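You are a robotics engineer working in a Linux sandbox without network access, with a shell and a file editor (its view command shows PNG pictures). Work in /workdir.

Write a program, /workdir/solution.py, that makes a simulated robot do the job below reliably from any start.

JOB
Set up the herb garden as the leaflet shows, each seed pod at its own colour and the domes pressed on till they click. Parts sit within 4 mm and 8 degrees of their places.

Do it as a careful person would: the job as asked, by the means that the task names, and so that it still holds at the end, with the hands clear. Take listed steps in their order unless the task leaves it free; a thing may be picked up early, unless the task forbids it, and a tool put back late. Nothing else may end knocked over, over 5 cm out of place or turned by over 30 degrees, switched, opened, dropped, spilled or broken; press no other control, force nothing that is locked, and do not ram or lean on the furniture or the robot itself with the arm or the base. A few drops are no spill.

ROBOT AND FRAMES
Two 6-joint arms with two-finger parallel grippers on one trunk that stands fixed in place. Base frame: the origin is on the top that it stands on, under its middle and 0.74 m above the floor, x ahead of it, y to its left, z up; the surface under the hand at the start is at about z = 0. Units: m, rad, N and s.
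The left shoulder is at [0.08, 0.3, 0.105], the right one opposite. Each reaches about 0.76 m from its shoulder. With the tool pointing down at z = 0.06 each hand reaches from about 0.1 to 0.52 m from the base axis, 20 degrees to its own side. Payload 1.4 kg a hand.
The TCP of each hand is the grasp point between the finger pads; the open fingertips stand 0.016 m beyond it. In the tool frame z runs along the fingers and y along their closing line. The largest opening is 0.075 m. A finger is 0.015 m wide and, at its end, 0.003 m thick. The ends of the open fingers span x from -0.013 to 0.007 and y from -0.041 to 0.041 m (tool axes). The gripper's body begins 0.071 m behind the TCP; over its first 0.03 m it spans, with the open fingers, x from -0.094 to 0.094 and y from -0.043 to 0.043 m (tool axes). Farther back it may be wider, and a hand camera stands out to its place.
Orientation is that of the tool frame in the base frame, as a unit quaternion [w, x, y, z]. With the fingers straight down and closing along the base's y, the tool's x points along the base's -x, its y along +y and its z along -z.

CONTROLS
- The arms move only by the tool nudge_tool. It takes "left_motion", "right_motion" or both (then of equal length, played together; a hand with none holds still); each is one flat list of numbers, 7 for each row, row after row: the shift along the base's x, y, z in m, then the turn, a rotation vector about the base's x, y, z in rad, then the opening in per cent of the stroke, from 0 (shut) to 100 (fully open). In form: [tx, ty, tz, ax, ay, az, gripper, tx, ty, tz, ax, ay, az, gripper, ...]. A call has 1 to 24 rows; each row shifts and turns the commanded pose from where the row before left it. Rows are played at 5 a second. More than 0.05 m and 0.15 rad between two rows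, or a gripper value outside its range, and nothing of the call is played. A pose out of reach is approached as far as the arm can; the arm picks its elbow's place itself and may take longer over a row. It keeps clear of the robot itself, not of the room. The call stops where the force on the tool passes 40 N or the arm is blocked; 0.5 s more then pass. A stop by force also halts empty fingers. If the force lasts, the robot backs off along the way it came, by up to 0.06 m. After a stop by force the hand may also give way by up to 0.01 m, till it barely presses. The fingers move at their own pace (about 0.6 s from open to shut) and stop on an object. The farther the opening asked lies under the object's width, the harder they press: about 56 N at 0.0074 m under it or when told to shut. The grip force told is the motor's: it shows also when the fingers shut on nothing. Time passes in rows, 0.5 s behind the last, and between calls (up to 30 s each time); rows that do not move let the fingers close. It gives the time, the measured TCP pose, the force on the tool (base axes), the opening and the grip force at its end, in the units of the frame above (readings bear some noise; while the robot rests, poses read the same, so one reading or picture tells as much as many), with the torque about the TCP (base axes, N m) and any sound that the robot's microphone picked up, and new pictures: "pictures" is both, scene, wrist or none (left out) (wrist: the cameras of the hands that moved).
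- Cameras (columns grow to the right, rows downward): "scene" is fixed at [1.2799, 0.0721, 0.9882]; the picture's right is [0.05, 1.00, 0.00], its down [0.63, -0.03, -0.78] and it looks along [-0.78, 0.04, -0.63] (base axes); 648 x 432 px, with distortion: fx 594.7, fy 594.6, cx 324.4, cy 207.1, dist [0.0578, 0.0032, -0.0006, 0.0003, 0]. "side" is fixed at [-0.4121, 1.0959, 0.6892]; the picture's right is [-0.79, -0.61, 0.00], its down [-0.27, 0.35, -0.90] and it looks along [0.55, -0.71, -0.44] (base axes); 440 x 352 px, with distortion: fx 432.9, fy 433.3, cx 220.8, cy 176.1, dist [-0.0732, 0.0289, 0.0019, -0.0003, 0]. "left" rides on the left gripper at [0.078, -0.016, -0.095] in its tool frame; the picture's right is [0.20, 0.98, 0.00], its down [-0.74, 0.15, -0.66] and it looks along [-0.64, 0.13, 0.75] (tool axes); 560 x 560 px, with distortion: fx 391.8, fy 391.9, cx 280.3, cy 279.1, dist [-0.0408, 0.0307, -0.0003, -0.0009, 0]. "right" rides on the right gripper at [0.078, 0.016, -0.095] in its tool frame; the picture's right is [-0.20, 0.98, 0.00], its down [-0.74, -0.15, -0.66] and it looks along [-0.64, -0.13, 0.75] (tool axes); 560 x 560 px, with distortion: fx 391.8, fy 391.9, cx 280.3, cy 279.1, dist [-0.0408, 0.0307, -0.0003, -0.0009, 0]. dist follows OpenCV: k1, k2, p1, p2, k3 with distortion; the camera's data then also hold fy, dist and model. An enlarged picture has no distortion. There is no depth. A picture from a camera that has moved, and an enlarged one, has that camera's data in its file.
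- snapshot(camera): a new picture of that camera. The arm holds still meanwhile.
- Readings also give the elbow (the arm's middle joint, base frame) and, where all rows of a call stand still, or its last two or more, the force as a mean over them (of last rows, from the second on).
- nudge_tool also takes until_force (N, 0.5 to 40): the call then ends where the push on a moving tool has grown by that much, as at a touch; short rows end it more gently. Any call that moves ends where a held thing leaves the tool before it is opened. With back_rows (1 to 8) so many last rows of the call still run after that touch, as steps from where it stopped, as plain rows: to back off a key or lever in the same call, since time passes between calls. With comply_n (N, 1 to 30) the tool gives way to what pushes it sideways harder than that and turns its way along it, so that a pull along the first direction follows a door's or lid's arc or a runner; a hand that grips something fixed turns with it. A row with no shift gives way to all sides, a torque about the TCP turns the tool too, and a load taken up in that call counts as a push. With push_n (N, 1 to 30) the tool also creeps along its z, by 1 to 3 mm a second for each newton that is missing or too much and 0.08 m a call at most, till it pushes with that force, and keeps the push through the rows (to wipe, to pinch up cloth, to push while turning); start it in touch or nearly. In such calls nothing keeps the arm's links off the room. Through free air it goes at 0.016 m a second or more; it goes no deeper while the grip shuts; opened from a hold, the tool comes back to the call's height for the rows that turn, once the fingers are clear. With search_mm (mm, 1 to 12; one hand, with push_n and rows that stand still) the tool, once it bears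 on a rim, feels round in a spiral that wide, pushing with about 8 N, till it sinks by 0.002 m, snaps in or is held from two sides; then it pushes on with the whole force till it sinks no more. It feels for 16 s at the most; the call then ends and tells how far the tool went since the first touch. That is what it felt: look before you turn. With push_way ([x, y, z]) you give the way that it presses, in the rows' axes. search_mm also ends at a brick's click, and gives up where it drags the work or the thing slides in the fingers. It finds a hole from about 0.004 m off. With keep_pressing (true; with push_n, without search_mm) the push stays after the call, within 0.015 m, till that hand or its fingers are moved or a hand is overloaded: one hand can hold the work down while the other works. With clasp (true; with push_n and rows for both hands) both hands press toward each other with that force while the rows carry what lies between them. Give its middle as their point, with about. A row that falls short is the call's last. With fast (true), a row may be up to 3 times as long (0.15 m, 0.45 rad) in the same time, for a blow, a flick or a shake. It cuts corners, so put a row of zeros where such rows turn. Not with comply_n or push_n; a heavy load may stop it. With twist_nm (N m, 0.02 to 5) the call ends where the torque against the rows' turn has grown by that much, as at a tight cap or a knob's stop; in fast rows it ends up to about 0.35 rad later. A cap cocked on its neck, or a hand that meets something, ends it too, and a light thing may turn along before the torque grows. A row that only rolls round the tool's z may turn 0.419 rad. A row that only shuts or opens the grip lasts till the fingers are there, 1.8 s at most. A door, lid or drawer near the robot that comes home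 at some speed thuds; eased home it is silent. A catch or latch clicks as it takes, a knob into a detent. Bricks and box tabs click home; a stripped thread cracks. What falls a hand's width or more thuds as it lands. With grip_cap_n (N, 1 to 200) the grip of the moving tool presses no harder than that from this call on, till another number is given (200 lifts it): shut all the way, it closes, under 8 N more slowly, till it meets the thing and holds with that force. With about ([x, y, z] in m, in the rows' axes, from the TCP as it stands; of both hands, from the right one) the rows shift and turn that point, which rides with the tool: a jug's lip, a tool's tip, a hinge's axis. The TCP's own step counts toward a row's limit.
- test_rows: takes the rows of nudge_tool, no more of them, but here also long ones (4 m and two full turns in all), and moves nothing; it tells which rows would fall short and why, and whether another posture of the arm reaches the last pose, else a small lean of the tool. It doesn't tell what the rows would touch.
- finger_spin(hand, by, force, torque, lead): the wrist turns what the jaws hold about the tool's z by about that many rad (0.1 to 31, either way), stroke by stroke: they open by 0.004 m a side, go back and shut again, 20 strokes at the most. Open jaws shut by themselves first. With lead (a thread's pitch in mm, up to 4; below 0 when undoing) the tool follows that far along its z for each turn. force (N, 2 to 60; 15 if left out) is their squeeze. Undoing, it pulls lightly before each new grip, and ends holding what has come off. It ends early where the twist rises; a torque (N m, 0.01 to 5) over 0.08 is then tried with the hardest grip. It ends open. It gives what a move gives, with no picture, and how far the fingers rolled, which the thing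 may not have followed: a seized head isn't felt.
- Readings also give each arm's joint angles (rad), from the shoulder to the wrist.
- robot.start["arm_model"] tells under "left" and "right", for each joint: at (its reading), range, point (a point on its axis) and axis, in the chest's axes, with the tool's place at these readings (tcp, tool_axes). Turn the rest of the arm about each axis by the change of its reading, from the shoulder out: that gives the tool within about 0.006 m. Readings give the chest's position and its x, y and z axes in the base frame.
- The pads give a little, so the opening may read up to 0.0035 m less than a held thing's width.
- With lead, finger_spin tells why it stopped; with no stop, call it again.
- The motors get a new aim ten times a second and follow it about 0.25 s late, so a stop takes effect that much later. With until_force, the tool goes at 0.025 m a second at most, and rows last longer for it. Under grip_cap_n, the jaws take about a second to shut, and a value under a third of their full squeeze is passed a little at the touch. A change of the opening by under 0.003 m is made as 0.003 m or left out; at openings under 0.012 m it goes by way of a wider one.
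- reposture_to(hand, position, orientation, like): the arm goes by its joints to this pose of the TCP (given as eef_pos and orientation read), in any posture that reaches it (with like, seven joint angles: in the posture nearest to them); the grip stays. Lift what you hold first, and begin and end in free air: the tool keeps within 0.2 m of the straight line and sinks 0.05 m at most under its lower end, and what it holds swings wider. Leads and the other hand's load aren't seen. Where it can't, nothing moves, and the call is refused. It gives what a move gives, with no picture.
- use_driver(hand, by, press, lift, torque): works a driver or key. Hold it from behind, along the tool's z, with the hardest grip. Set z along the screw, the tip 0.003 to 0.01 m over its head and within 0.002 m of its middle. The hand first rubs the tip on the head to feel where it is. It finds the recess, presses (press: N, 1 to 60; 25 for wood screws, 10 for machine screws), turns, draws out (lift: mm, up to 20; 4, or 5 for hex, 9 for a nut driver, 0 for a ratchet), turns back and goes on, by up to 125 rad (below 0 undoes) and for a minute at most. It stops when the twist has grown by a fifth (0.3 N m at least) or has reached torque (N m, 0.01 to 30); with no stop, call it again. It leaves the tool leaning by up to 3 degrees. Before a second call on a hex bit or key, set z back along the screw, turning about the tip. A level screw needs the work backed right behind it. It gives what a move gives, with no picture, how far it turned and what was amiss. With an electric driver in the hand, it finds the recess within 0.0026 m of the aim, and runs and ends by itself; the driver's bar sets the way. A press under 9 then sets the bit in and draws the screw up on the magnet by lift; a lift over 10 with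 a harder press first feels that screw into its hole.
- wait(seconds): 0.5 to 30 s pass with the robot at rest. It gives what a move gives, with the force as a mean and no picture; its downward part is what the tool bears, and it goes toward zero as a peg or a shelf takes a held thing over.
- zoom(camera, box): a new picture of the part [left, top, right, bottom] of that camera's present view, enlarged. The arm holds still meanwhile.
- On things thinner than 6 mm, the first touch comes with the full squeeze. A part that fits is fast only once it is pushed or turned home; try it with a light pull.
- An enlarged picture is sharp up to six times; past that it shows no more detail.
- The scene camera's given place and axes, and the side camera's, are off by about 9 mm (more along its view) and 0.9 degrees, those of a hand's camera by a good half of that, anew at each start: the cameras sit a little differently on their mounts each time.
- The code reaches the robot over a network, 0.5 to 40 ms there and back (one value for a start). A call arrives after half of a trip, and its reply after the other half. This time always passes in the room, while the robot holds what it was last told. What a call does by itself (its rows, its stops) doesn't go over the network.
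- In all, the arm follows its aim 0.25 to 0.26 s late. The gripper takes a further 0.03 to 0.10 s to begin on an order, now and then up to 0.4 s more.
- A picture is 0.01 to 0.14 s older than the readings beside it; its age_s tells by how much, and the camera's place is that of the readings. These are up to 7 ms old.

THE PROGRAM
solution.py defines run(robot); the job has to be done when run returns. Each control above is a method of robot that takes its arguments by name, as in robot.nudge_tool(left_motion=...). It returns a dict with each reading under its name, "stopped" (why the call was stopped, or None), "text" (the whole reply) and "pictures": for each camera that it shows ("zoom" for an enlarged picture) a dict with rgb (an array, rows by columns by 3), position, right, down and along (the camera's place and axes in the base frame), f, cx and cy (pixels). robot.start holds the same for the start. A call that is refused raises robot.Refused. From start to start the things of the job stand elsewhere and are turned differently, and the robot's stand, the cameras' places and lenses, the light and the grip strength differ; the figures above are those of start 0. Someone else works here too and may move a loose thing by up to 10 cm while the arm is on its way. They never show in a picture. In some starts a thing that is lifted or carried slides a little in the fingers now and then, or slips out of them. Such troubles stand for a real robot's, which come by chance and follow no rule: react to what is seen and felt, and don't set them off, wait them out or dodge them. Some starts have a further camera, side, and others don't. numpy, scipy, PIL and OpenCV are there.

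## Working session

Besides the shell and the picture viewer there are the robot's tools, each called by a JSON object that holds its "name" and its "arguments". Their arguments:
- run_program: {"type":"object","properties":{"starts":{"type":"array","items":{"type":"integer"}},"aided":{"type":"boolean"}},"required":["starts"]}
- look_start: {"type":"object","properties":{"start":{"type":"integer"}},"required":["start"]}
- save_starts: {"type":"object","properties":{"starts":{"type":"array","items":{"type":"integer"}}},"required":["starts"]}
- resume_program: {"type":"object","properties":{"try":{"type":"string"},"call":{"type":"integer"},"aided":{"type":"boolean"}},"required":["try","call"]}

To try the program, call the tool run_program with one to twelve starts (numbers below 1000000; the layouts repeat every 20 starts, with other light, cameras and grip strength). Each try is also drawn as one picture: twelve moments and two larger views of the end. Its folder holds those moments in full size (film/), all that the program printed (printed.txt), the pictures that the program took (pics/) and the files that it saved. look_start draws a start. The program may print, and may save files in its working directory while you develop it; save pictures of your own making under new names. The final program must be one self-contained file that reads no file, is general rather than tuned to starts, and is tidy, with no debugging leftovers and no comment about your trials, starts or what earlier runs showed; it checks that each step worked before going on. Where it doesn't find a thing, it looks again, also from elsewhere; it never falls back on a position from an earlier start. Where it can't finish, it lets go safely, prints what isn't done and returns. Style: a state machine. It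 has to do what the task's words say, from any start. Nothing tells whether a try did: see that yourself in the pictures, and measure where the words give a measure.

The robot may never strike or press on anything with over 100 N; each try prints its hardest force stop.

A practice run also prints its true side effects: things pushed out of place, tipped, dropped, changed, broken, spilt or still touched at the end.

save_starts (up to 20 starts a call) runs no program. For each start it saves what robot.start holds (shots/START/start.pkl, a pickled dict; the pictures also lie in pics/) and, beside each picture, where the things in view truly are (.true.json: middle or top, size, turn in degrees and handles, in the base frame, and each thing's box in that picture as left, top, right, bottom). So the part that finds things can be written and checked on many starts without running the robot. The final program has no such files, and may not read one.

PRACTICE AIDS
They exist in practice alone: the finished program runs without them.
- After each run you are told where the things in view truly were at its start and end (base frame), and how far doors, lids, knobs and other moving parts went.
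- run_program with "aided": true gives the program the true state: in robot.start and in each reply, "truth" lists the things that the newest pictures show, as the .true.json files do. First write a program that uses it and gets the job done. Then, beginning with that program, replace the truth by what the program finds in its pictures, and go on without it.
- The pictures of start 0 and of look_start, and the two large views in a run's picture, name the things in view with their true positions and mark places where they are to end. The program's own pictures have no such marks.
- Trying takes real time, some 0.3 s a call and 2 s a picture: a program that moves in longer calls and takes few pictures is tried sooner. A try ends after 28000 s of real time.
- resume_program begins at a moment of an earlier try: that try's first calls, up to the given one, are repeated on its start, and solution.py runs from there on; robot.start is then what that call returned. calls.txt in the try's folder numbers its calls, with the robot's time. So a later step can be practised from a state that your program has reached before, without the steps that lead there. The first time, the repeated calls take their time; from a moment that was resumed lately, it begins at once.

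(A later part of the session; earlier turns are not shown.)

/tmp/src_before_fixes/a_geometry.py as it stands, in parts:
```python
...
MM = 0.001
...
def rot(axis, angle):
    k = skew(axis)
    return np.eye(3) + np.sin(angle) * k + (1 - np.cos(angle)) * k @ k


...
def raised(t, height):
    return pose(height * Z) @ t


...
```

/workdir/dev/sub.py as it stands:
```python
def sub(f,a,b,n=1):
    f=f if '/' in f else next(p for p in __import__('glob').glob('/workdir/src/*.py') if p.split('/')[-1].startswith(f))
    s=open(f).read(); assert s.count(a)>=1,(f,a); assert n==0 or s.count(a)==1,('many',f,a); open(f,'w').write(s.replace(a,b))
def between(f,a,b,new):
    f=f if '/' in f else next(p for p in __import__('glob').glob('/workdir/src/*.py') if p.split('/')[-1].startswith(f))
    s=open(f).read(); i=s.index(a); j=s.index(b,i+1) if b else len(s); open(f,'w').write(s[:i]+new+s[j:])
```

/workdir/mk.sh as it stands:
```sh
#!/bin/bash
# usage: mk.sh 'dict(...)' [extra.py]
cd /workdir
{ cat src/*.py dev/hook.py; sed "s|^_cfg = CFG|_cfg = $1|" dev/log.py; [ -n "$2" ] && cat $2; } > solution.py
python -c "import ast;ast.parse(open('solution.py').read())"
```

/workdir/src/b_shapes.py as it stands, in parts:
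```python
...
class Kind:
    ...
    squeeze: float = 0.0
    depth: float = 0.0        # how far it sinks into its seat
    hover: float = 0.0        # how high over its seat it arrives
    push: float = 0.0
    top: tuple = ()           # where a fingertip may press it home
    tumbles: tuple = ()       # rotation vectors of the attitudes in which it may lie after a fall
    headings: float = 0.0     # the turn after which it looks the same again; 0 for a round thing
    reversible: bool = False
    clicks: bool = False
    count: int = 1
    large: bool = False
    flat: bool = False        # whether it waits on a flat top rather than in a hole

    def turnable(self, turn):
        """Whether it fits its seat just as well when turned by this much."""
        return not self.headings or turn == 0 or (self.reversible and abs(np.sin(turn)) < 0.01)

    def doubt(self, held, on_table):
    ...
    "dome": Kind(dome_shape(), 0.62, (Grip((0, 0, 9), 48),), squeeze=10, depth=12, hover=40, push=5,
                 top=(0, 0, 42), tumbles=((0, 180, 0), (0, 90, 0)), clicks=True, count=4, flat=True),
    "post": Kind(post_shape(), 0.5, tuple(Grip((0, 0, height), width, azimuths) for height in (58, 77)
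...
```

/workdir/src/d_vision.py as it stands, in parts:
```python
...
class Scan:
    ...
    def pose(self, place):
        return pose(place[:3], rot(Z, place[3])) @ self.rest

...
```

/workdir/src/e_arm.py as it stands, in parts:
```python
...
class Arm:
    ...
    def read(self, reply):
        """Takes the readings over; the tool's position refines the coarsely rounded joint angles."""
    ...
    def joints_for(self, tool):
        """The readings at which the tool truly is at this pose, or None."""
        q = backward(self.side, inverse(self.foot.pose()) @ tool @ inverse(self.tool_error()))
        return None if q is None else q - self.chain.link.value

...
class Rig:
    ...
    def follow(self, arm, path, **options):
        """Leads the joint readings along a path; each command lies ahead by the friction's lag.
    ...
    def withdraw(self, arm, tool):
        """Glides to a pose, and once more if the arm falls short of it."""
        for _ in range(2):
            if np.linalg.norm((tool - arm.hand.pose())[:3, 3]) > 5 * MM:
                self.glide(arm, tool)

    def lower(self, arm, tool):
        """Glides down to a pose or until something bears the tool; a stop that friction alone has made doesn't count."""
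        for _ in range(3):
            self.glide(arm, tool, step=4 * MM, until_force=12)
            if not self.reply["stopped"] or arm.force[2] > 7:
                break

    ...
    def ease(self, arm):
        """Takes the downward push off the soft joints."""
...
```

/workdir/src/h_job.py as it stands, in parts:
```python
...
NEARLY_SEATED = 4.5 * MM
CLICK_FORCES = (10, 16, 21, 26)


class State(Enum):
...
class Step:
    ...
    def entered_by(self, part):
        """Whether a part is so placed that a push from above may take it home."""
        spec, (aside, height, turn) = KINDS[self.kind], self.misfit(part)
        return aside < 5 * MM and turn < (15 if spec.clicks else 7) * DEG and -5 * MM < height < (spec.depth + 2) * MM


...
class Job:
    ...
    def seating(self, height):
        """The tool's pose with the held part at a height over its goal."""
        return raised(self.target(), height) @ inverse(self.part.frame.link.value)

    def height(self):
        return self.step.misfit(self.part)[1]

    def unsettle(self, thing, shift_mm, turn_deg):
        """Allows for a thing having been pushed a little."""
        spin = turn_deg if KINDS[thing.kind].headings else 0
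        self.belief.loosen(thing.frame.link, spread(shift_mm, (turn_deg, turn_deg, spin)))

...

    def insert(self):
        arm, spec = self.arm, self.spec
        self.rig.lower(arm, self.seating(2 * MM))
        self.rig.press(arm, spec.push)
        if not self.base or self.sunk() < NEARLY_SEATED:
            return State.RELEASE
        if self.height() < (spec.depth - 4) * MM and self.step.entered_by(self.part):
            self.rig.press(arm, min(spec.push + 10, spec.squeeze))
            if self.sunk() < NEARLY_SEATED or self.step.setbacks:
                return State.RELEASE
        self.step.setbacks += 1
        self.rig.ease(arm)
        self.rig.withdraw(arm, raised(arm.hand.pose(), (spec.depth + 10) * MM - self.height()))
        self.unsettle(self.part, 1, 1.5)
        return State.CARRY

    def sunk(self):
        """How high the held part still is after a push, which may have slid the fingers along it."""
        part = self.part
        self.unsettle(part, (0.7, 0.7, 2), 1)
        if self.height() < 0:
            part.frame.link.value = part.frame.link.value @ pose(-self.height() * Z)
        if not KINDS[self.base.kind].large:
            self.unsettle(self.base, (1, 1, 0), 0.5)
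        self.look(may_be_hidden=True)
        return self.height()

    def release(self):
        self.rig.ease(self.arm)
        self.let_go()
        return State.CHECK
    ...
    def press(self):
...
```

{"name": "run_program", "arguments": {"starts": [1,2,4,5,6,10]}}

```text
start 1: the program ran to its end; ended at 575 s after 387 calls; force stops 0; side effects: herb dome1 is still touched; picture: runs/024_start1/film.png
truly, at the start (base frame, m): herb garden tank middle [0.324, 0.176, 0.053], turned -89.0 degrees; water pump middle [0.463, -0.06, 0.043], turned -90.0 degrees; growing deck middle [0.318, 0.411, 0.03], turned 1.0 degrees; water gauge middle [0.463, -0.15, 0.039], turned -90.0 degrees; net pot middle [0.385, -0.042, 0.033], turned -90.0 degrees; basil seed pod middle [0.309, -0.166, 0.036], turned -90.0 degrees; net pot middle [0.385, -0.104, 0.033], turned -90.0 degrees; thyme seed pod middle [0.309, -0.042, 0.036], turned -90.0 degrees; net pot middle [0.385, -0.166, 0.033], turned -90.0 degrees; dill seed pod middle [0.309, -0.228, 0.036], turned -90.0 degrees; net pot middle [0.385, -0.228, 0.033], turned -90.0 degrees; chive seed pod middle [0.309, -0.104, 0.036], turned -90.0 degrees; lamp post middle [0.463, -0.228, 0.077], turned -90.0 degrees; grow lamp middle [0.316, 0.545, 0.033], turned -179.0 degrees; pod dome middle [0.235, -0.042, 0.037], turned -90.0 degrees; pod dome middle [0.235, -0.104, 0.037], turned -90.0 degrees
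truly, at the end (base frame, m): herb garden tank middle [0.324, 0.176, 0.053], turned -89.0 degrees; water pump middle [0.463, -0.06, 0.043], turned -90.0 degrees; growing deck middle [0.31, 0.175, 0.08], turned -89.0 degrees; water gauge middle [0.463, -0.15, 0.039], turned -90.0 degrees; net pot middle [0.292, 0.206, 0.059], turned -53.0 degrees; basil seed pod middle [0.309, -0.166, 0.036], turned -90.0 degrees; net pot middle [0.385, -0.104, 0.033], turned -90.0 degrees; thyme seed pod middle [0.292, 0.206, 0.066], turned -44.0 degrees; net pot middle [0.385, -0.166, 0.033], turned -90.0 degrees; dill seed pod middle [0.309, -0.228, 0.036], turned -90.0 degrees; net pot middle [0.385, -0.228, 0.033], turned -90.0 degrees; chive seed pod middle [0.309, -0.104, 0.036], turned -90.0 degrees; lamp post middle [0.463, -0.228, 0.077], turned -90.0 degrees; grow lamp middle [0.316, 0.545, 0.033], turned -179.0 degrees; pod dome middle [0.235, -0.042, 0.037], turned -90.0 degrees; pod dome middle [0.29, 0.206, 0.118], turned -29.0 degrees
pot 1 left tilt 11 n 150
T 162 plain -0.0 -1.0 h 9.5 tilt -0 1 piv 1 F10
T 172 twist -1.0 +0.4 h 8.4 tilt -1 -1 piv 1 F7
T 178 twist +1.0 +0.3 h 7.4 tilt -3 1 piv 3 F5
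T 187 far +1.1 +0.2 h 8.6 tilt -1 -0 piv 2 F7
T 199 far -1.4 +0.1 h 10.1 tilt -1 -0 piv 0 F7
T 215 plain -0.7 -0.2 h 9.9 tilt -1 0 piv 0 F9
T 231 plain +1.3 -0.2 h 2.9 tilt -0 1 piv 1 F3
T 247 far -0.2 -0.8 h 4.7 tilt -1 1 piv 1 F3
T 258 near +0.0 +0.9 h 7.8 tilt -4 1 piv 3 F2
T 264 circle -0.5 -1.3 h 3.6 tilt -0 -0 piv 0 F3
T 274 near +0.1 +0.2 h 7.2 tilt -2 0 piv 2 F1
T 287 circle -0.1 -0.1 h 2.8 tilt -1 1 piv 1 F1
T 298 circle +0.3 +0.1 h 2.2 tilt -0 0 piv 1 F1
T 304 plain +0.0 +0.1 h 2.5 tilt 0 0 piv 0 F3
T 317 twist +0.1 +1.0 h 9.1 tilt -2 -0 piv 1 F4
T 327 near -0.7 +0.4 h 7.9 tilt -3 0 piv 3 F1
T 333 twist +0.3 -0.9 h 11.0 tilt -0 0 piv 1 F6
T 346 near -0.1 -0.5 h 11.0 tilt -2 -0 piv 1 F4
T 362 circle -0.7 +1.1 h 2.2 tilt -0 0 piv 1 F2
T 368 far -0.3 +1.0 h 9.7 tilt -0 -0 piv 0 F8
T 379 circle -0.5 -0.5 h 3.3 tilt -1 0 piv 1 F2
T 385 far -0.1 -0.6 h 10.6 tilt -1 -0 piv 0 F7

start 2: the program ran to its end; ended at 709 s after 465 calls; force stops 0; side effects: herb dome0 is still touched; picture: runs/024_start2/film.png
truly, at the start (base frame, m): herb garden tank middle [0.312, 0.165, 0.053], turned -92.0 degrees; water pump middle [0.463, -0.06, 0.043], turned -90.0 degrees; growing deck middle [0.338, 0.409, 0.03], turned 8.0 degrees; water gauge middle [0.463, -0.15, 0.039], turned -90.0 degrees; net pot middle [0.385, -0.042, 0.033], turned -90.0 degrees; basil seed pod middle [0.309, -0.166, 0.036], turned -90.0 degrees; net pot middle [0.385, -0.104, 0.033], turned -90.0 degrees; thyme seed pod middle [0.309, -0.042, 0.036], turned -90.0 degrees; net pot middle [0.385, -0.166, 0.033], turned -90.0 degrees; dill seed pod middle [0.309, -0.228, 0.036], turned -90.0 degrees; net pot middle [0.385, -0.228, 0.033], turned -90.0 degrees; chive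 seed pod middle [0.309, -0.104, 0.036], turned -90.0 degrees; lamp post middle [0.463, -0.228, 0.077], turned -90.0 degrees; grow lamp middle [0.32, 0.543, 0.033], turned -172.0 degrees; pod dome middle [0.235, -0.042, 0.037], turned -90.0 degrees; pod dome middle [0.235, -0.104, 0.037], turned -90.0 degrees
truly, at the end (base frame, m): herb garden tank middle [0.312, 0.165, 0.053], turned -92.0 degrees; water pump middle [0.463, -0.06, 0.043], turned -90.0 degrees; growing deck middle [0.297, 0.165, 0.08], turned -92.0 degrees; water gauge middle [0.463, -0.15, 0.039], turned -90.0 degrees; net pot middle [0.28, 0.134, 0.059], turned -51.0 degrees; basil seed pod middle [0.309, -0.166, 0.036], turned -90.0 degrees; net pot middle [0.385, -0.104, 0.033], turned -90.0 degrees; thyme seed pod middle [0.309, -0.042, 0.036], turned -90.0 degrees; net pot middle [0.385, -0.166, 0.033], turned -90.0 degrees; dill seed pod middle [0.279, 0.134, 0.066], turned 6.0 degrees; net pot middle [0.385, -0.228, 0.033], turned -90.0 degrees; chive seed pod middle [0.309, -0.104, 0.036], turned -90.0 degrees; lamp post middle [0.463, -0.228, 0.077], turned -90.0 degrees; grow lamp middle [0.32, 0.543, 0.033], turned -172.0 degrees; pod dome middle [0.281, 0.134, 0.122], turned -34.0 degrees; pod dome middle [0.235, -0.104, 0.037], turned -90.0 degrees
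pot 2 left tilt 6 n 192
T 206 plain +0.1 -0.4 h 9.0 tilt -0 0 piv 0 F6
T 224 twist +0.9 -0.2 h 11.3 tilt -1 0 piv 0 F5
T 233 plain +0.4 +1.1 h 10.3 tilt -0 -0 piv 0 F9
T 242 plain -1.1 -0.3 h 9.3 tilt -0 -0 piv 0 F8
T 255 twist -1.3 -0.1 h 9.5 tilt -1 -0 piv 0 F3
T 261 plain +0.1 -0.5 h 9.6 tilt -1 0 piv 0 F8
T 275 circle +0.1 -1.1 h 4.3 tilt 0 0 piv 1 F2
T 288 plain +0.5 -0.0 h 4.6 tilt 7 0 piv 7 F2
T 298 twist -0.6 +0.1 h 6.4 tilt -1 0 piv 1 F6
T 311 circle +1.4 +0.1 h 1.7 tilt -0 0 piv 0 F2
T 324 far -0.1 +0.1 h 3.0 tilt -0 0 piv 1 F2
T 336 circle +0.2 -0.1 h 4.2 tilt -0 0 piv 0 F2
T 346 near -1.1 -0.1 h 6.1 tilt -2 -1 piv 1 F2
T 367 near +0.4 +0.5 h 5.2 tilt -1 0 piv 1 F1
T 373 far -0.9 -0.2 h 4.0 tilt -1 0 piv 0 F2
T 391 circle -0.3 -0.1 h 10.9 tilt 13 -2 piv 15 F8
T 408 far +0.2 -0.8 h 2.2 tilt -1 -2 piv 2 F1
T 414 twist -0.5 +1.0 h 4.1 tilt -0 1 piv 0 F-2
T 427 far -0.4 +0.7 h 4.1 tilt -0 -0 piv 0 F2
T 441 near +0.1 +1.1 h 8.7 tilt -1 0 piv 0 F2
T 452 near +1.2 +0.0 h 8.3 tilt -2 0 piv 2 F2
T 463 circle +0.7 +1.0 h 5.2 tilt -3 1 piv 4 F3

start 4: the program ran to its end; ended at 608 s after 422 calls; force stops 0; side effects: herb dome1 is still touched; picture: runs/024_start4/film.png
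truly, at the start (base frame, m): herb garden tank middle [0.354, 0.159, 0.053], turned -91.0 degrees; water pump middle [0.463, -0.06, 0.043], turned -90.0 degrees; growing deck middle [0.321, 0.396, 0.03], turned -3.0 degrees; water gauge middle [0.463, -0.15, 0.039], turned -90.0 degrees; net pot middle [0.385, -0.042, 0.033], turned -90.0 degrees; basil seed pod middle [0.309, -0.166, 0.036], turned -90.0 degrees; net pot middle [0.385, -0.104, 0.033], turned -90.0 degrees; thyme seed pod middle [0.309, -0.042, 0.036], turned -90.0 degrees; net pot middle [0.385, -0.166, 0.033], turned -90.0 degrees; dill seed pod middle [0.309, -0.228, 0.036], turned -90.0 degrees; net pot middle [0.385, -0.228, 0.033], turned -90.0 degrees; chive seed pod middle [0.309, -0.104, 0.036], turned -90.0 degrees; lamp post middle [0.463, -0.228, 0.077], turned -90.0 degrees; grow lamp middle [0.328, 0.53, 0.033], turned 177.0 degrees; pod dome middle [0.235, -0.042, 0.037], turned -90.0 degrees; pod dome middle [0.235, -0.104, 0.037], turned -90.0 degrees
truly, at the end (base frame, m): herb garden tank middle [0.354, 0.159, 0.053], turned -91.0 degrees; water pump middle [0.463, -0.06, 0.043], turned -90.0 degrees; growing deck middle [0.339, 0.159, 0.08], turned -91.0 degrees; water gauge middle [0.463, -0.15, 0.039], turned -90.0 degrees; net pot middle [0.323, 0.192, 0.059], turned -49.0 degrees; basil seed pod middle [0.309, -0.166, 0.036], turned -90.0 degrees; net pot middle [0.385, -0.104, 0.033], turned -90.0 degrees; thyme seed pod middle [0.324, 0.192, 0.066], turned -46.0 degrees; net pot middle [0.385, -0.166, 0.033], turned -90.0 degrees; dill seed pod middle [0.309, -0.228, 0.036], turned -90.0 degrees; net pot middle [0.385, -0.228, 0.033], turned -90.0 degrees; chive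 seed pod middle [0.309, -0.104, 0.036], turned -90.0 degrees; lamp post middle [0.463, -0.228, 0.077], turned -90.0 degrees; grow lamp middle [0.328, 0.53, 0.033], turned 177.0 degrees; pod dome middle [0.235, -0.042, 0.037], turned -90.0 degrees; pod dome middle [0.323, 0.192, 0.119], turned -31.0 degrees
pot 1 left tilt 11 n 123
T 145 far -0.6 -1.6 h 9.3 tilt -1 1 piv 1 F8
T 156 plain -0.8 +0.7 h 9.6 tilt -1 0 piv 0 F9
T 171 plain +1.1 +0.0 h 2.6 tilt -1 0 piv 1 F2
T 190 near -1.3 -0.6 h 6.8 tilt -3 0 piv 2 F2
T 201 far +0.3 +0.2 h 2.4 tilt 0 1 piv 0 F2
T 212 twist -1.0 -0.3 h 8.5 tilt -2 0 piv 0 F3
T 224 plain -0.1 -1.4 h 9.4 tilt -0 1 piv 1 F10
T 240 twist -0.2 +0.5 h 8.0 tilt -2 -1 piv 1 F1
T 255 twist -0.3 -1.4 h 9.9 tilt -1 0 piv 0 F3
T 264 near +0.3 +1.6 h 9.6 tilt -2 -0 piv 0 F4
T 275 near +0.4 -0.3 h 4.3 tilt -0 -0 piv 0 F2
T 290 circle -0.0 +1.3 h 9.5 tilt -1 0 piv 0 F5
T 297 twist +1.0 +0.0 h 4.2 tilt 0 0 piv 0 F2
T 306 far +1.2 +0.4 h 1.7 tilt 0 0 piv 0 F3
T 322 circle +0.9 -0.2 h 9.7 tilt -1 -0 piv 0 F5
T 336 far -0.2 +0.9 h 3.2 tilt 0 0 piv 0 F2
T 352 twist +0.5 -0.1 h 3.9 tilt 0 0 piv 0 F1
T 363 near +0.3 -0.4 h 6.4 tilt -1 -0 piv 1 F1
T 384 circle -0.2 -1.0 h 5.1 tilt -0 0 piv 0 F2
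T 397 near +1.2 +0.2 h 4.5 tilt -0 -0 piv 0 F1
T 410 far -0.8 -0.0 h 1.2 tilt 1 1 piv 0 F1
T 420 plain +0.3 +0.5 h 7.2 tilt -2 -0 piv 2 F1

start 5: the program ran to its end; ended at 604 s after 410 calls; force stops 0; side effects: herb dome1 is still touched; picture: runs/024_start5/film.png
truly, at the start (base frame, m): herb garden tank middle [0.32, 0.162, 0.053], turned -82.0 degrees; water pump middle [0.463, -0.06, 0.043], turned -90.0 degrees; growing deck middle [0.335, 0.398, 0.03], turned 3.0 degrees; water gauge middle [0.463, -0.15, 0.039], turned -90.0 degrees; net pot middle [0.385, -0.042, 0.033], turned -90.0 degrees; basil seed pod middle [0.309, -0.166, 0.036], turned -90.0 degrees; net pot middle [0.385, -0.104, 0.033], turned -90.0 degrees; thyme seed pod middle [0.309, -0.042, 0.036], turned -90.0 degrees; net pot middle [0.385, -0.166, 0.033], turned -90.0 degrees; dill seed pod middle [0.309, -0.228, 0.036], turned -90.0 degrees; net pot middle [0.385, -0.228, 0.033], turned -90.0 degrees; chive seed pod middle [0.309, -0.104, 0.036], turned -90.0 degrees; lamp post middle [0.463, -0.228, 0.077], turned -90.0 degrees; grow lamp middle [0.327, 0.532, 0.033], turned -177.0 degrees; pod dome middle [0.235, -0.042, 0.037], turned -90.0 degrees; pod dome middle [0.235, -0.104, 0.037], turned -90.0 degrees
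truly, at the end (base frame, m): herb garden tank middle [0.32, 0.162, 0.053], turned -82.0 degrees; water pump middle [0.463, -0.06, 0.043], turned -90.0 degrees; growing deck middle [0.305, 0.16, 0.08], turned -82.0 degrees; water gauge middle [0.463, -0.15, 0.039], turned -90.0 degrees; net pot middle [0.304, 0.063, 0.059], turned -83.0 degrees; basil seed pod middle [0.309, -0.166, 0.036], turned -90.0 degrees; net pot middle [0.385, -0.104, 0.033], turned -90.0 degrees; thyme seed pod middle [0.309, -0.042, 0.036], turned -90.0 degrees; net pot middle [0.385, -0.166, 0.033], turned -90.0 degrees; dill seed pod middle [0.309, -0.228, 0.036], turned -90.0 degrees; net pot middle [0.385, -0.228, 0.033], turned -90.0 degrees; chive seed pod middle [0.303, 0.062, 0.066], turned -84.0 degrees; lamp post middle [0.463, -0.228, 0.077], turned -90.0 degrees; grow lamp middle [0.327, 0.532, 0.033], turned -177.0 degrees; pod dome middle [0.235, -0.042, 0.037], turned -90.0 degrees; pod dome middle [0.299, 0.066, 0.118], turned -68.0 degrees
pot 3 left tilt 11 n 125
T 137 near +0.3 +0.1 h 7.8 tilt -3 1 piv 2 F2
T 143 twist +0.5 -0.0 h 3.2 tilt -0 0 piv 0 F2
T 153 twist -0.6 +0.9 h 2.0 tilt -1 1 piv 1 F1
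T 164 near -1.0 -0.3 h 6.9 tilt -2 -0 piv 1 F2
T 170 near +1.3 +0.1 h 3.8 tilt -1 0 piv 0 F2
T 181 twist -0.4 -0.4 h 2.3 tilt -0 0 piv 0 F2
T 197 plain +0.6 +1.1 h 8.4 tilt 6 3 piv 8 F4
T 209 far +0.3 -0.1 h 4.7 tilt 0 -0 piv 1 F2
T 224 twist -0.9 -0.3 h 3.2 tilt -3 1 piv 3 F-2
T 239 near +0.6 -0.9 h 3.6 tilt -2 0 piv 1 F-0
T 255 far +0.2 -1.6 h 8.0 tilt -1 0 piv 0 F3
T 269 twist -0.2 +0.2 h 11.9 tilt -2 1 piv 1 F1
T 287 circle -1.0 +0.3 h 3.5 tilt -2 -0 piv 1 F2
T 299 plain -0.2 -0.7 h 11.4 tilt -1 -0 piv 1 F5
T 312 far +0.8 -0.1 h 3.2 tilt -2 -0 piv 2 F1
T 321 plain -0.5 -0.1 h 8.0 tilt -4 -0 piv 3 F4
T 335 far -1.2 +0.3 h 10.0 tilt -1 -0 piv 0 F5
T 349 circle -0.2 -0.6 h 9.8 tilt 1 -0 piv 2 F6
T 364 circle +0.1 -0.1 h 4.3 tilt -2 0 piv 1 F0
T 375 plain +1.1 +0.0 h 8.8 tilt -3 0 piv 1 F5
T 391 circle +0.3 +1.1 h 5.1 tilt 2 -1 piv 2 F2
T 408 far +2.1 +1.4 h 3.5 tilt -6 -0 piv 5 F3

start 6: the program ran to its end; ended at 348 s after 237 calls; force stops 0; side effects: herb dome1 is still touched; picture: runs/024_start6/film.png
truly, at the start (base frame, m): herb garden tank middle [0.335, 0.153, 0.053], turned -83.0 degrees; water pump middle [0.463, -0.06, 0.043], turned -90.0 degrees; growing deck middle [0.335, 0.379, 0.03], turned 1.0 degrees; water gauge middle [0.463, -0.15, 0.039], turned -90.0 degrees; net pot middle [0.385, -0.042, 0.033], turned -90.0 degrees; basil seed pod middle [0.309, -0.166, 0.036], turned -90.0 degrees; net pot middle [0.385, -0.104, 0.033], turned -90.0 degrees; thyme seed pod middle [0.309, -0.042, 0.036], turned -90.0 degrees; net pot middle [0.385, -0.166, 0.033], turned -90.0 degrees; dill seed pod middle [0.309, -0.228, 0.036], turned -90.0 degrees; net pot middle [0.385, -0.228, 0.033], turned -90.0 degrees; chive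 seed pod middle [0.309, -0.104, 0.036], turned -90.0 degrees; lamp post middle [0.463, -0.228, 0.077], turned -90.0 degrees; grow lamp middle [0.332, 0.513, 0.033], turned -179.0 degrees; pod dome middle [0.235, -0.042, 0.037], turned -90.0 degrees; pod dome middle [0.235, -0.104, 0.037], turned -90.0 degrees
truly, at the end (base frame, m): herb garden tank middle [0.335, 0.153, 0.053], turned -83.0 degrees; water pump middle [0.463, -0.06, 0.043], turned -90.0 degrees; growing deck middle [0.321, 0.152, 0.08], turned -83.0 degrees; water gauge middle [0.463, -0.15, 0.039], turned -90.0 degrees; net pot middle [0.315, 0.055, 0.059], turned -72.0 degrees; basil seed pod middle [0.309, -0.166, 0.036], turned -90.0 degrees; net pot middle [0.385, -0.104, 0.033], turned -90.0 degrees; thyme seed pod middle [0.309, -0.042, 0.036], turned -90.0 degrees; net pot middle [0.385, -0.166, 0.033], turned -90.0 degrees; dill seed pod middle [0.309, -0.228, 0.036], turned -90.0 degrees; net pot middle [0.385, -0.228, 0.033], turned -90.0 degrees; chive seed pod middle [0.314, 0.055, 0.066], turned -69.0 degrees; lamp post middle [0.463, -0.228, 0.077], turned -90.0 degrees; grow lamp middle [0.332, 0.513, 0.033], turned -179.0 degrees; pod dome middle [0.235, -0.042, 0.037], turned -90.0 degrees; pod dome middle [0.316, 0.052, 0.115], turned -57.0 degrees
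pot 3 left tilt 11 n 135
T 151 plain -0.4 -0.9 h 10.3 tilt -1 -0 piv 0 F5
T 161 twist -0.3 -0.5 h -0.0 tilt -0 0 piv 0 F2
T 172 twist -0.5 -0.1 h 4.8 tilt -1 -0 piv 0 F1
T 178 far +0.1 -0.4 h 3.2 tilt -1 -0 piv 1 F2
T 192 far -0.0 -1.2 h 1.8 tilt 0 0 piv 0 F1
T 205 twist +0.1 -0.7 h 8.1 tilt -3 1 piv 3 F1
T 216 near -0.1 +0.7 h 8.5 tilt -4 0 piv 3 F1
T 232 plain -0.5 +0.4 h 10.2 tilt -2 0 piv 2 F3
trouble Blocked()

start 10: the program ran to its end; ended at 509 s after 359 calls; force stops 0; side effects: herb dome0 is still touched; picture: runs/024_start10/film.png
truly, at the start (base frame, m): herb garden tank middle [0.353, 0.152, 0.053], turned -87.0 degrees; water pump middle [0.463, -0.06, 0.043], turned -90.0 degrees; growing deck middle [0.321, 0.406, 0.03], turned -4.0 degrees; water gauge middle [0.463, -0.15, 0.039], turned -90.0 degrees; net pot middle [0.385, -0.042, 0.033], turned -90.0 degrees; basil seed pod middle [0.309, -0.166, 0.036], turned -90.0 degrees; net pot middle [0.385, -0.104, 0.033], turned -90.0 degrees; thyme seed pod middle [0.309, -0.042, 0.036], turned -90.0 degrees; net pot middle [0.385, -0.166, 0.033], turned -90.0 degrees; dill seed pod middle [0.309, -0.228, 0.036], turned -90.0 degrees; net pot middle [0.385, -0.228, 0.033], turned -90.0 degrees; chive seed pod middle [0.309, -0.104, 0.036], turned -90.0 degrees; lamp post middle [0.463, -0.228, 0.077], turned -90.0 degrees; grow lamp middle [0.329, 0.54, 0.033], turned 176.0 degrees; pod dome middle [0.235, -0.042, 0.037], turned -90.0 degrees; pod dome middle [0.235, -0.104, 0.037], turned -90.0 degrees
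truly, at the end (base frame, m): herb garden tank middle [0.353, 0.152, 0.053], turned -87.0 degrees; water pump middle [0.463, -0.06, 0.043], turned -90.0 degrees; growing deck middle [0.339, 0.152, 0.08], turned -87.0 degrees; water gauge middle [0.463, -0.15, 0.039], turned -90.0 degrees; net pot middle [0.321, 0.184, 0.059], turned -60.0 degrees; basil seed pod middle [0.309, -0.166, 0.036], turned -90.0 degrees; net pot middle [0.385, -0.104, 0.033], turned -90.0 degrees; thyme seed pod middle [0.321, 0.185, 0.066], turned -60.0 degrees; net pot middle [0.385, -0.166, 0.033], turned -90.0 degrees; dill seed pod middle [0.309, -0.228, 0.036], turned -90.0 degrees; net pot middle [0.385, -0.228, 0.033], turned -90.0 degrees; chive seed pod middle [0.309, -0.104, 0.036], turned -90.0 degrees; lamp post middle [0.463, -0.228, 0.077], turned -90.0 degrees; grow lamp middle [0.329, 0.54, 0.033], turned 176.0 degrees; pod dome middle [0.322, 0.185, 0.123], turned -43.0 degrees; pod dome middle [0.235, -0.104, 0.037], turned -90.0 degrees
pot 1 left tilt 0 n 121
T 128 circle +0.2 -0.4 h 0.9 tilt 1 1 piv 0 F2
T 141 twist +0.1 -0.7 h 8.4 tilt -1 1 piv 1 F2
T 147 twist +0.4 -0.2 h 9.4 tilt -0 -1 piv 1 F4
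T 158 plain -0.4 +0.1 h 2.1 tilt 1 0 piv 0 F2
T 166 circle -0.3 -1.1 h 0.3 tilt 1 1 piv 0 F3
T 179 plain +1.1 +0.8 h 10.0 tilt 0 -0 piv 0 F9
T 190 far -0.9 -0.4 h 2.6 tilt 0 -0 piv 0 F2
T 196 near +1.0 +0.4 h 3.1 tilt -0 1 piv 1 F1
T 209 plain +0.0 +1.6 h 10.1 tilt 0 -0 piv 0 F9
T 219 far +0.1 -0.6 h 3.1 tilt 0 1 piv 0 F2
T 225 near -0.4 -0.2 h 2.3 tilt -0 1 piv 0 F1
T 236 twist -0.9 +0.7 h 10.0 tilt -1 1 piv 1 F7
T 244 twist +0.2 +1.2 h 4.5 tilt -0 0 piv 0 F1
T 259 far -0.6 +1.3 h 9.1 tilt 1 1 piv 1 F7
T 265 far +0.2 -0.1 h 8.7 tilt -1 -0 piv 1 F8
T 274 circle -0.2 +1.4 h 9.4 tilt 1 -0 piv 2 F9
T 290 far +0.6 -0.1 h 2.0 tilt -0 0 piv 0 F2
T 302 near -0.2 -0.4 h 6.1 tilt -1 -0 piv 0 F1
T 318 circle -0.2 -0.2 h 3.6 tilt -0 -0 piv 0 F2
T 328 plain +0.2 -0.5 h 1.5 tilt 0 0 piv 0 F2
T 344 near -1.4 -0.6 h 4.9 tilt -1 1 piv 0 F1
T 357 circle +1.1 +0.0 h 1.5 tilt -0 0 piv 0 F1
```

```bash
cd /workdir; cat > /tmp/ed3.py <<'EOF'
exec(open('/workdir/dev/sub.py').read())
between('h','    def insert(self','    def sunk(','''    def insert(self):
        arm, spec = self.arm, self.spec
        for radius in WIGGLES if spec.snug else (0, *WIGGLES[:2]):
            if radius:
                self.wiggle(radius)
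            self.rig.lower(arm, self.seating(2 * MM))
            if not self.base or self.sunk() < (spec.depth - 5) * MM:
                self.rig.press(arm, spec.push)
                if not self.base or self.sunk() < NEARLY_SEATED:
                    return State.RELEASE
                self.rig.press(arm, min(spec.push + 10, spec.squeeze))
                if self.sunk() < NEARLY_SEATED or (self.step.setbacks and self.step.entered_by(self.part)):
                    return State.RELEASE
                break
        self.step.setbacks += 1
        self.rig.ease(arm)
        self.rig.withdraw(arm, raised(arm.hand.pose(), (spec.depth + 10) * MM - self.height()))
        self.unsettle(self.part, 1, 1.5)
        return State.CARRY

    def wiggle(self, radius):
        """Leads the part round in small circles while it sinks past the rim of its seat."""
        shares = np.linspace(0, 1, 22)
        heights = (self.spec.depth + 1 - 5 * shares) * MM
        offsets = [rot(Z, 7 * np.pi * share) @ X * radius * min(1.3 - 0.6 * share, 8 - 8 * share) for share in shares]
        path = [self.arm.joints_for(pose(offset) @ self.seating(height)) for offset, height in zip(offsets, heights)]
        if min(map(margin, path)) > 0:
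            self.rig.follow(self.arm, path)

''')
sub('h','CLICK_FORCES = (10, 16, 21, 26)\n','CLICK_FORCES = (10, 16, 21, 26)\nWIGGLES = np.array([1.4, 2.0, 1.1, 2.6]) * MM\n')
sub('b','''    clicks: bool = False
''','''    snug: bool = False        # whether it tends to catch on the rim of its seat
    clicks: bool = False
''')
sub('b','clicks=True, count=4','snug=True, clicks=True, count=4')
EOF
python /tmp/ed3.py; ./mk.sh "dict(draw=1,save=('CHOOSE',),limit=6)"
```

```text
(no output)
```

{"name": "run_program", "arguments": {"starts": [0,9,15,16]}}

```text
start 0: the program ran to its end; ended at 417 s after 168 calls; force stops 0; side effects: none; picture: runs/025_start0/film.png
truly, at the start (base frame, m): herb garden tank middle [0.32, 0.151, 0.053], turned -92.0 degrees; water pump middle [0.463, -0.06, 0.043], turned -90.0 degrees; growing deck middle [0.314, 0.4, 0.03], turned -1.0 degrees; water gauge middle [0.463, -0.15, 0.039], turned -90.0 degrees; net pot middle [0.385, -0.042, 0.033], turned -90.0 degrees; basil seed pod middle [0.309, -0.166, 0.036], turned -90.0 degrees; net pot middle [0.385, -0.104, 0.033], turned -90.0 degrees; thyme seed pod middle [0.309, -0.042, 0.036], turned -90.0 degrees; net pot middle [0.385, -0.166, 0.033], turned -90.0 degrees; dill seed pod middle [0.309, -0.228, 0.036], turned -90.0 degrees; net pot middle [0.385, -0.228, 0.033], turned -90.0 degrees; chive seed pod middle [0.309, -0.104, 0.036], turned -90.0 degrees; lamp post middle [0.463, -0.228, 0.077], turned -90.0 degrees; grow lamp middle [0.316, 0.534, 0.033], turned 179.0 degrees; pod dome middle [0.235, -0.042, 0.037], turned -90.0 degrees; pod dome middle [0.235, -0.104, 0.037], turned -90.0 degrees
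truly, at the end (base frame, m): herb garden tank middle [0.32, 0.151, 0.053], turned -92.0 degrees; water pump middle [0.465, -0.058, 0.043], turned -89.0 degrees; growing deck middle [0.314, 0.4, 0.03], turned -1.0 degrees; water gauge middle [0.463, -0.15, 0.039], turned -90.0 degrees; net pot middle [0.385, -0.042, 0.033], turned -90.0 degrees; basil seed pod middle [0.309, -0.166, 0.036], turned -90.0 degrees; net pot middle [0.385, -0.104, 0.033], turned -90.0 degrees; thyme seed pod middle [0.309, -0.042, 0.036], turned -90.0 degrees; net pot middle [0.385, -0.166, 0.033], turned -90.0 degrees; dill seed pod middle [0.309, -0.228, 0.036], turned -90.0 degrees; net pot middle [0.385, -0.228, 0.033], turned -90.0 degrees; chive seed pod middle [0.309, -0.104, 0.036], turned -90.0 degrees; lamp post middle [0.463, -0.228, 0.077], turned -90.0 degrees; grow lamp middle [0.316, 0.534, 0.033], turned 179.0 degrees; pod dome middle [0.235, -0.042, 0.037], turned -90.0 degrees; pod dome middle [0.235, -0.104, 0.037], turned -90.0 degrees
Not done: pump, deck, gauge, pot, pot, pot, pot, pod, pod, pod, pod, dome, dome, dome, dome, post, lamp

start 9: the program ran to its end; ended at 1603 s after 928 calls; force stops 0; side effects: none; picture: runs/025_start9/film.png
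truly, at the start (base frame, m): herb garden tank middle [0.319, 0.155, 0.053], turned -86.0 degrees; water pump middle [0.463, -0.06, 0.043], turned -90.0 degrees; growing deck middle [0.327, 0.39, 0.03], turned 2.0 degrees; water gauge middle [0.463, -0.15, 0.039], turned -90.0 degrees; net pot middle [0.385, -0.042, 0.033], turned -90.0 degrees; basil seed pod middle [0.309, -0.166, 0.036], turned -90.0 degrees; net pot middle [0.385, -0.104, 0.033], turned -90.0 degrees; thyme seed pod middle [0.309, -0.042, 0.036], turned -90.0 degrees; net pot middle [0.385, -0.166, 0.033], turned -90.0 degrees; dill seed pod middle [0.309, -0.228, 0.036], turned -90.0 degrees; net pot middle [0.385, -0.228, 0.033], turned -90.0 degrees; chive seed pod middle [0.309, -0.104, 0.036], turned -90.0 degrees; lamp post middle [0.463, -0.228, 0.077], turned -90.0 degrees; grow lamp middle [0.324, 0.525, 0.033], turned -178.0 degrees; pod dome middle [0.235, -0.042, 0.037], turned -90.0 degrees; pod dome middle [0.235, -0.104, 0.037], turned -90.0 degrees
truly, at the end (base frame, m): herb garden tank middle [0.319, 0.155, 0.053], turned -86.0 degrees; water pump middle [0.327, 0.22, 0.036], turned -86.0 degrees; growing deck middle [0.305, 0.154, 0.08], turned -86.0 degrees; water gauge middle [0.342, 0.07, 0.057], turned -122.0 degrees; net pot middle [0.281, 0.247, 0.059], turned -86.0 degrees; basil seed pod middle [0.28, 0.246, 0.066], turned -50.0 degrees; net pot middle [0.285, 0.185, 0.059], turned -71.0 degrees; thyme seed pod middle [0.284, 0.185, 0.066], turned -58.0 degrees; net pot middle [0.291, 0.12, 0.059], turned -66.0 degrees; net pot middle [0.295, 0.056, 0.059], turned -36.0 degrees; chive seed pod middle [0.294, 0.055, 0.066], turned -70.0 degrees; lamp post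 middle [0.376, 0.16, 0.138], turned -86.0 degrees; grow lamp middle [0.339, 0.525, 0.033], turned -150.0 degrees; pod dome middle [0.291, 0.12, 0.097], turned -127.0 degrees; pod dome middle [0.281, 0.247, 0.097], turned -41.0 degrees; pod dome middle [0.285, 0.185, 0.097], turned -84.0 degrees
Not done: lamp

start 15: the program ran to its end; ended at 1674 s after 1038 calls; force stops 0; side effects: none; picture: runs/025_start15/film.png
truly, at the start (base frame, m): herb garden tank middle [0.312, 0.158, 0.053], turned -89.0 degrees; water pump middle [0.463, -0.06, 0.043], turned -90.0 degrees; growing deck middle [0.324, 0.385, 0.03], turned 0.0 degrees; water gauge middle [0.463, -0.15, 0.039], turned -90.0 degrees; net pot middle [0.385, -0.042, 0.033], turned -90.0 degrees; basil seed pod middle [0.309, -0.166, 0.036], turned -90.0 degrees; net pot middle [0.385, -0.104, 0.033], turned -90.0 degrees; thyme seed pod middle [0.309, -0.042, 0.036], turned -90.0 degrees; net pot middle [0.385, -0.166, 0.033], turned -90.0 degrees; dill seed pod middle [0.309, -0.228, 0.036], turned -90.0 degrees; net pot middle [0.385, -0.228, 0.033], turned -90.0 degrees; chive seed pod middle [0.309, -0.104, 0.036], turned -90.0 degrees; lamp post middle [0.463, -0.228, 0.077], turned -90.0 degrees; grow lamp middle [0.324, 0.519, 0.033], turned -180.0 degrees; pod dome middle [0.235, -0.042, 0.037], turned -90.0 degrees; pod dome middle [0.235, -0.104, 0.037], turned -90.0 degrees
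truly, at the end (base frame, m): herb garden tank middle [0.312, 0.158, 0.053], turned -89.0 degrees; water pump middle [0.323, 0.223, 0.036], turned -89.0 degrees; growing deck middle [0.297, 0.158, 0.08], turned -89.0 degrees; water gauge middle [0.33, 0.073, 0.057], turned -106.0 degrees; net pot middle [0.281, 0.254, 0.059], turned -101.0 degrees; basil seed pod middle [0.282, 0.253, 0.066], turned -63.0 degrees; net pot middle [0.282, 0.19, 0.059], turned -60.0 degrees; thyme seed pod middle [0.281, 0.191, 0.066], turned -54.0 degrees; net pot middle [0.283, 0.125, 0.059], turned -75.0 degrees; dill seed pod middle [0.284, 0.125, 0.066], turned -45.0 degrees; net pot middle [0.284, 0.061, 0.059], turned -37.0 degrees; chive seed pod middle [0.283, 0.061, 0.066], turned -87.0 degrees; lamp post middle [0.369, 0.159, 0.138], turned -89.0 degrees; grow lamp middle [0.337, 0.512, 0.033], turned -151.0 degrees; pod dome middle [0.281, 0.254, 0.097], turned -47.0 degrees; pod dome middle [0.282, 0.19, 0.097], turned -72.0 degrees
Not done: lamp

start 16: the program ran to its end; ended at 1571 s after 930 calls; force stops 1, the hardest at 50 N; side effects: none; picture: runs/025_start16/film.png
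truly, at the start (base frame, m): herb garden tank middle [0.346, 0.17, 0.053], turned -93.0 degrees; water pump middle [0.463, -0.06, 0.043], turned -90.0 degrees; growing deck middle [0.337, 0.384, 0.03], turned 1.0 degrees; water gauge middle [0.463, -0.15, 0.039], turned -90.0 degrees; net pot middle [0.385, -0.042, 0.033], turned -90.0 degrees; basil seed pod middle [0.309, -0.166, 0.036], turned -90.0 degrees; net pot middle [0.385, -0.104, 0.033], turned -90.0 degrees; thyme seed pod middle [0.309, -0.042, 0.036], turned -90.0 degrees; net pot middle [0.385, -0.166, 0.033], turned -90.0 degrees; dill seed pod middle [0.309, -0.228, 0.036], turned -90.0 degrees; net pot middle [0.385, -0.228, 0.033], turned -90.0 degrees; chive seed pod middle [0.309, -0.104, 0.036], turned -90.0 degrees; lamp post middle [0.463, -0.228, 0.077], turned -90.0 degrees; grow lamp middle [0.334, 0.519, 0.033], turned -179.0 degrees; pod dome middle [0.235, -0.042, 0.037], turned -90.0 degrees; pod dome middle [0.235, -0.104, 0.037], turned -90.0 degrees
truly, at the end (base frame, m): herb garden tank middle [0.346, 0.17, 0.053], turned -93.0 degrees; water pump middle [0.363, 0.234, 0.036], turned -94.0 degrees; growing deck middle [0.331, 0.17, 0.08], turned -93.0 degrees; water gauge middle [0.358, 0.084, 0.057], turned -48.0 degrees; net pot middle [0.32, 0.268, 0.059], turned -16.0 degrees; basil seed pod middle [0.32, 0.269, 0.066], turned -35.0 degrees; net pot middle [0.316, 0.203, 0.059], turned -63.0 degrees; thyme seed pod middle [0.315, 0.203, 0.066], turned -52.0 degrees; net pot middle [0.314, 0.138, 0.059], turned -51.0 degrees; dill seed pod middle [0.314, 0.139, 0.066], turned -52.0 degrees; net pot middle [0.309, 0.076, 0.059], turned -123.0 degrees; chive seed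 pod middle [0.308, 0.076, 0.066], turned -80.0 degrees; lamp post middle [0.403, 0.167, 0.138], turned -93.0 degrees; grow lamp middle [0.351, 0.17, 0.208], turned -93.0 degrees; pod dome middle [0.32, 0.268, 0.097], turned -18.0 degrees; pod dome middle [0.316, 0.203, 0.097], turned -73.0 degrees
The herb garden is set up.
```

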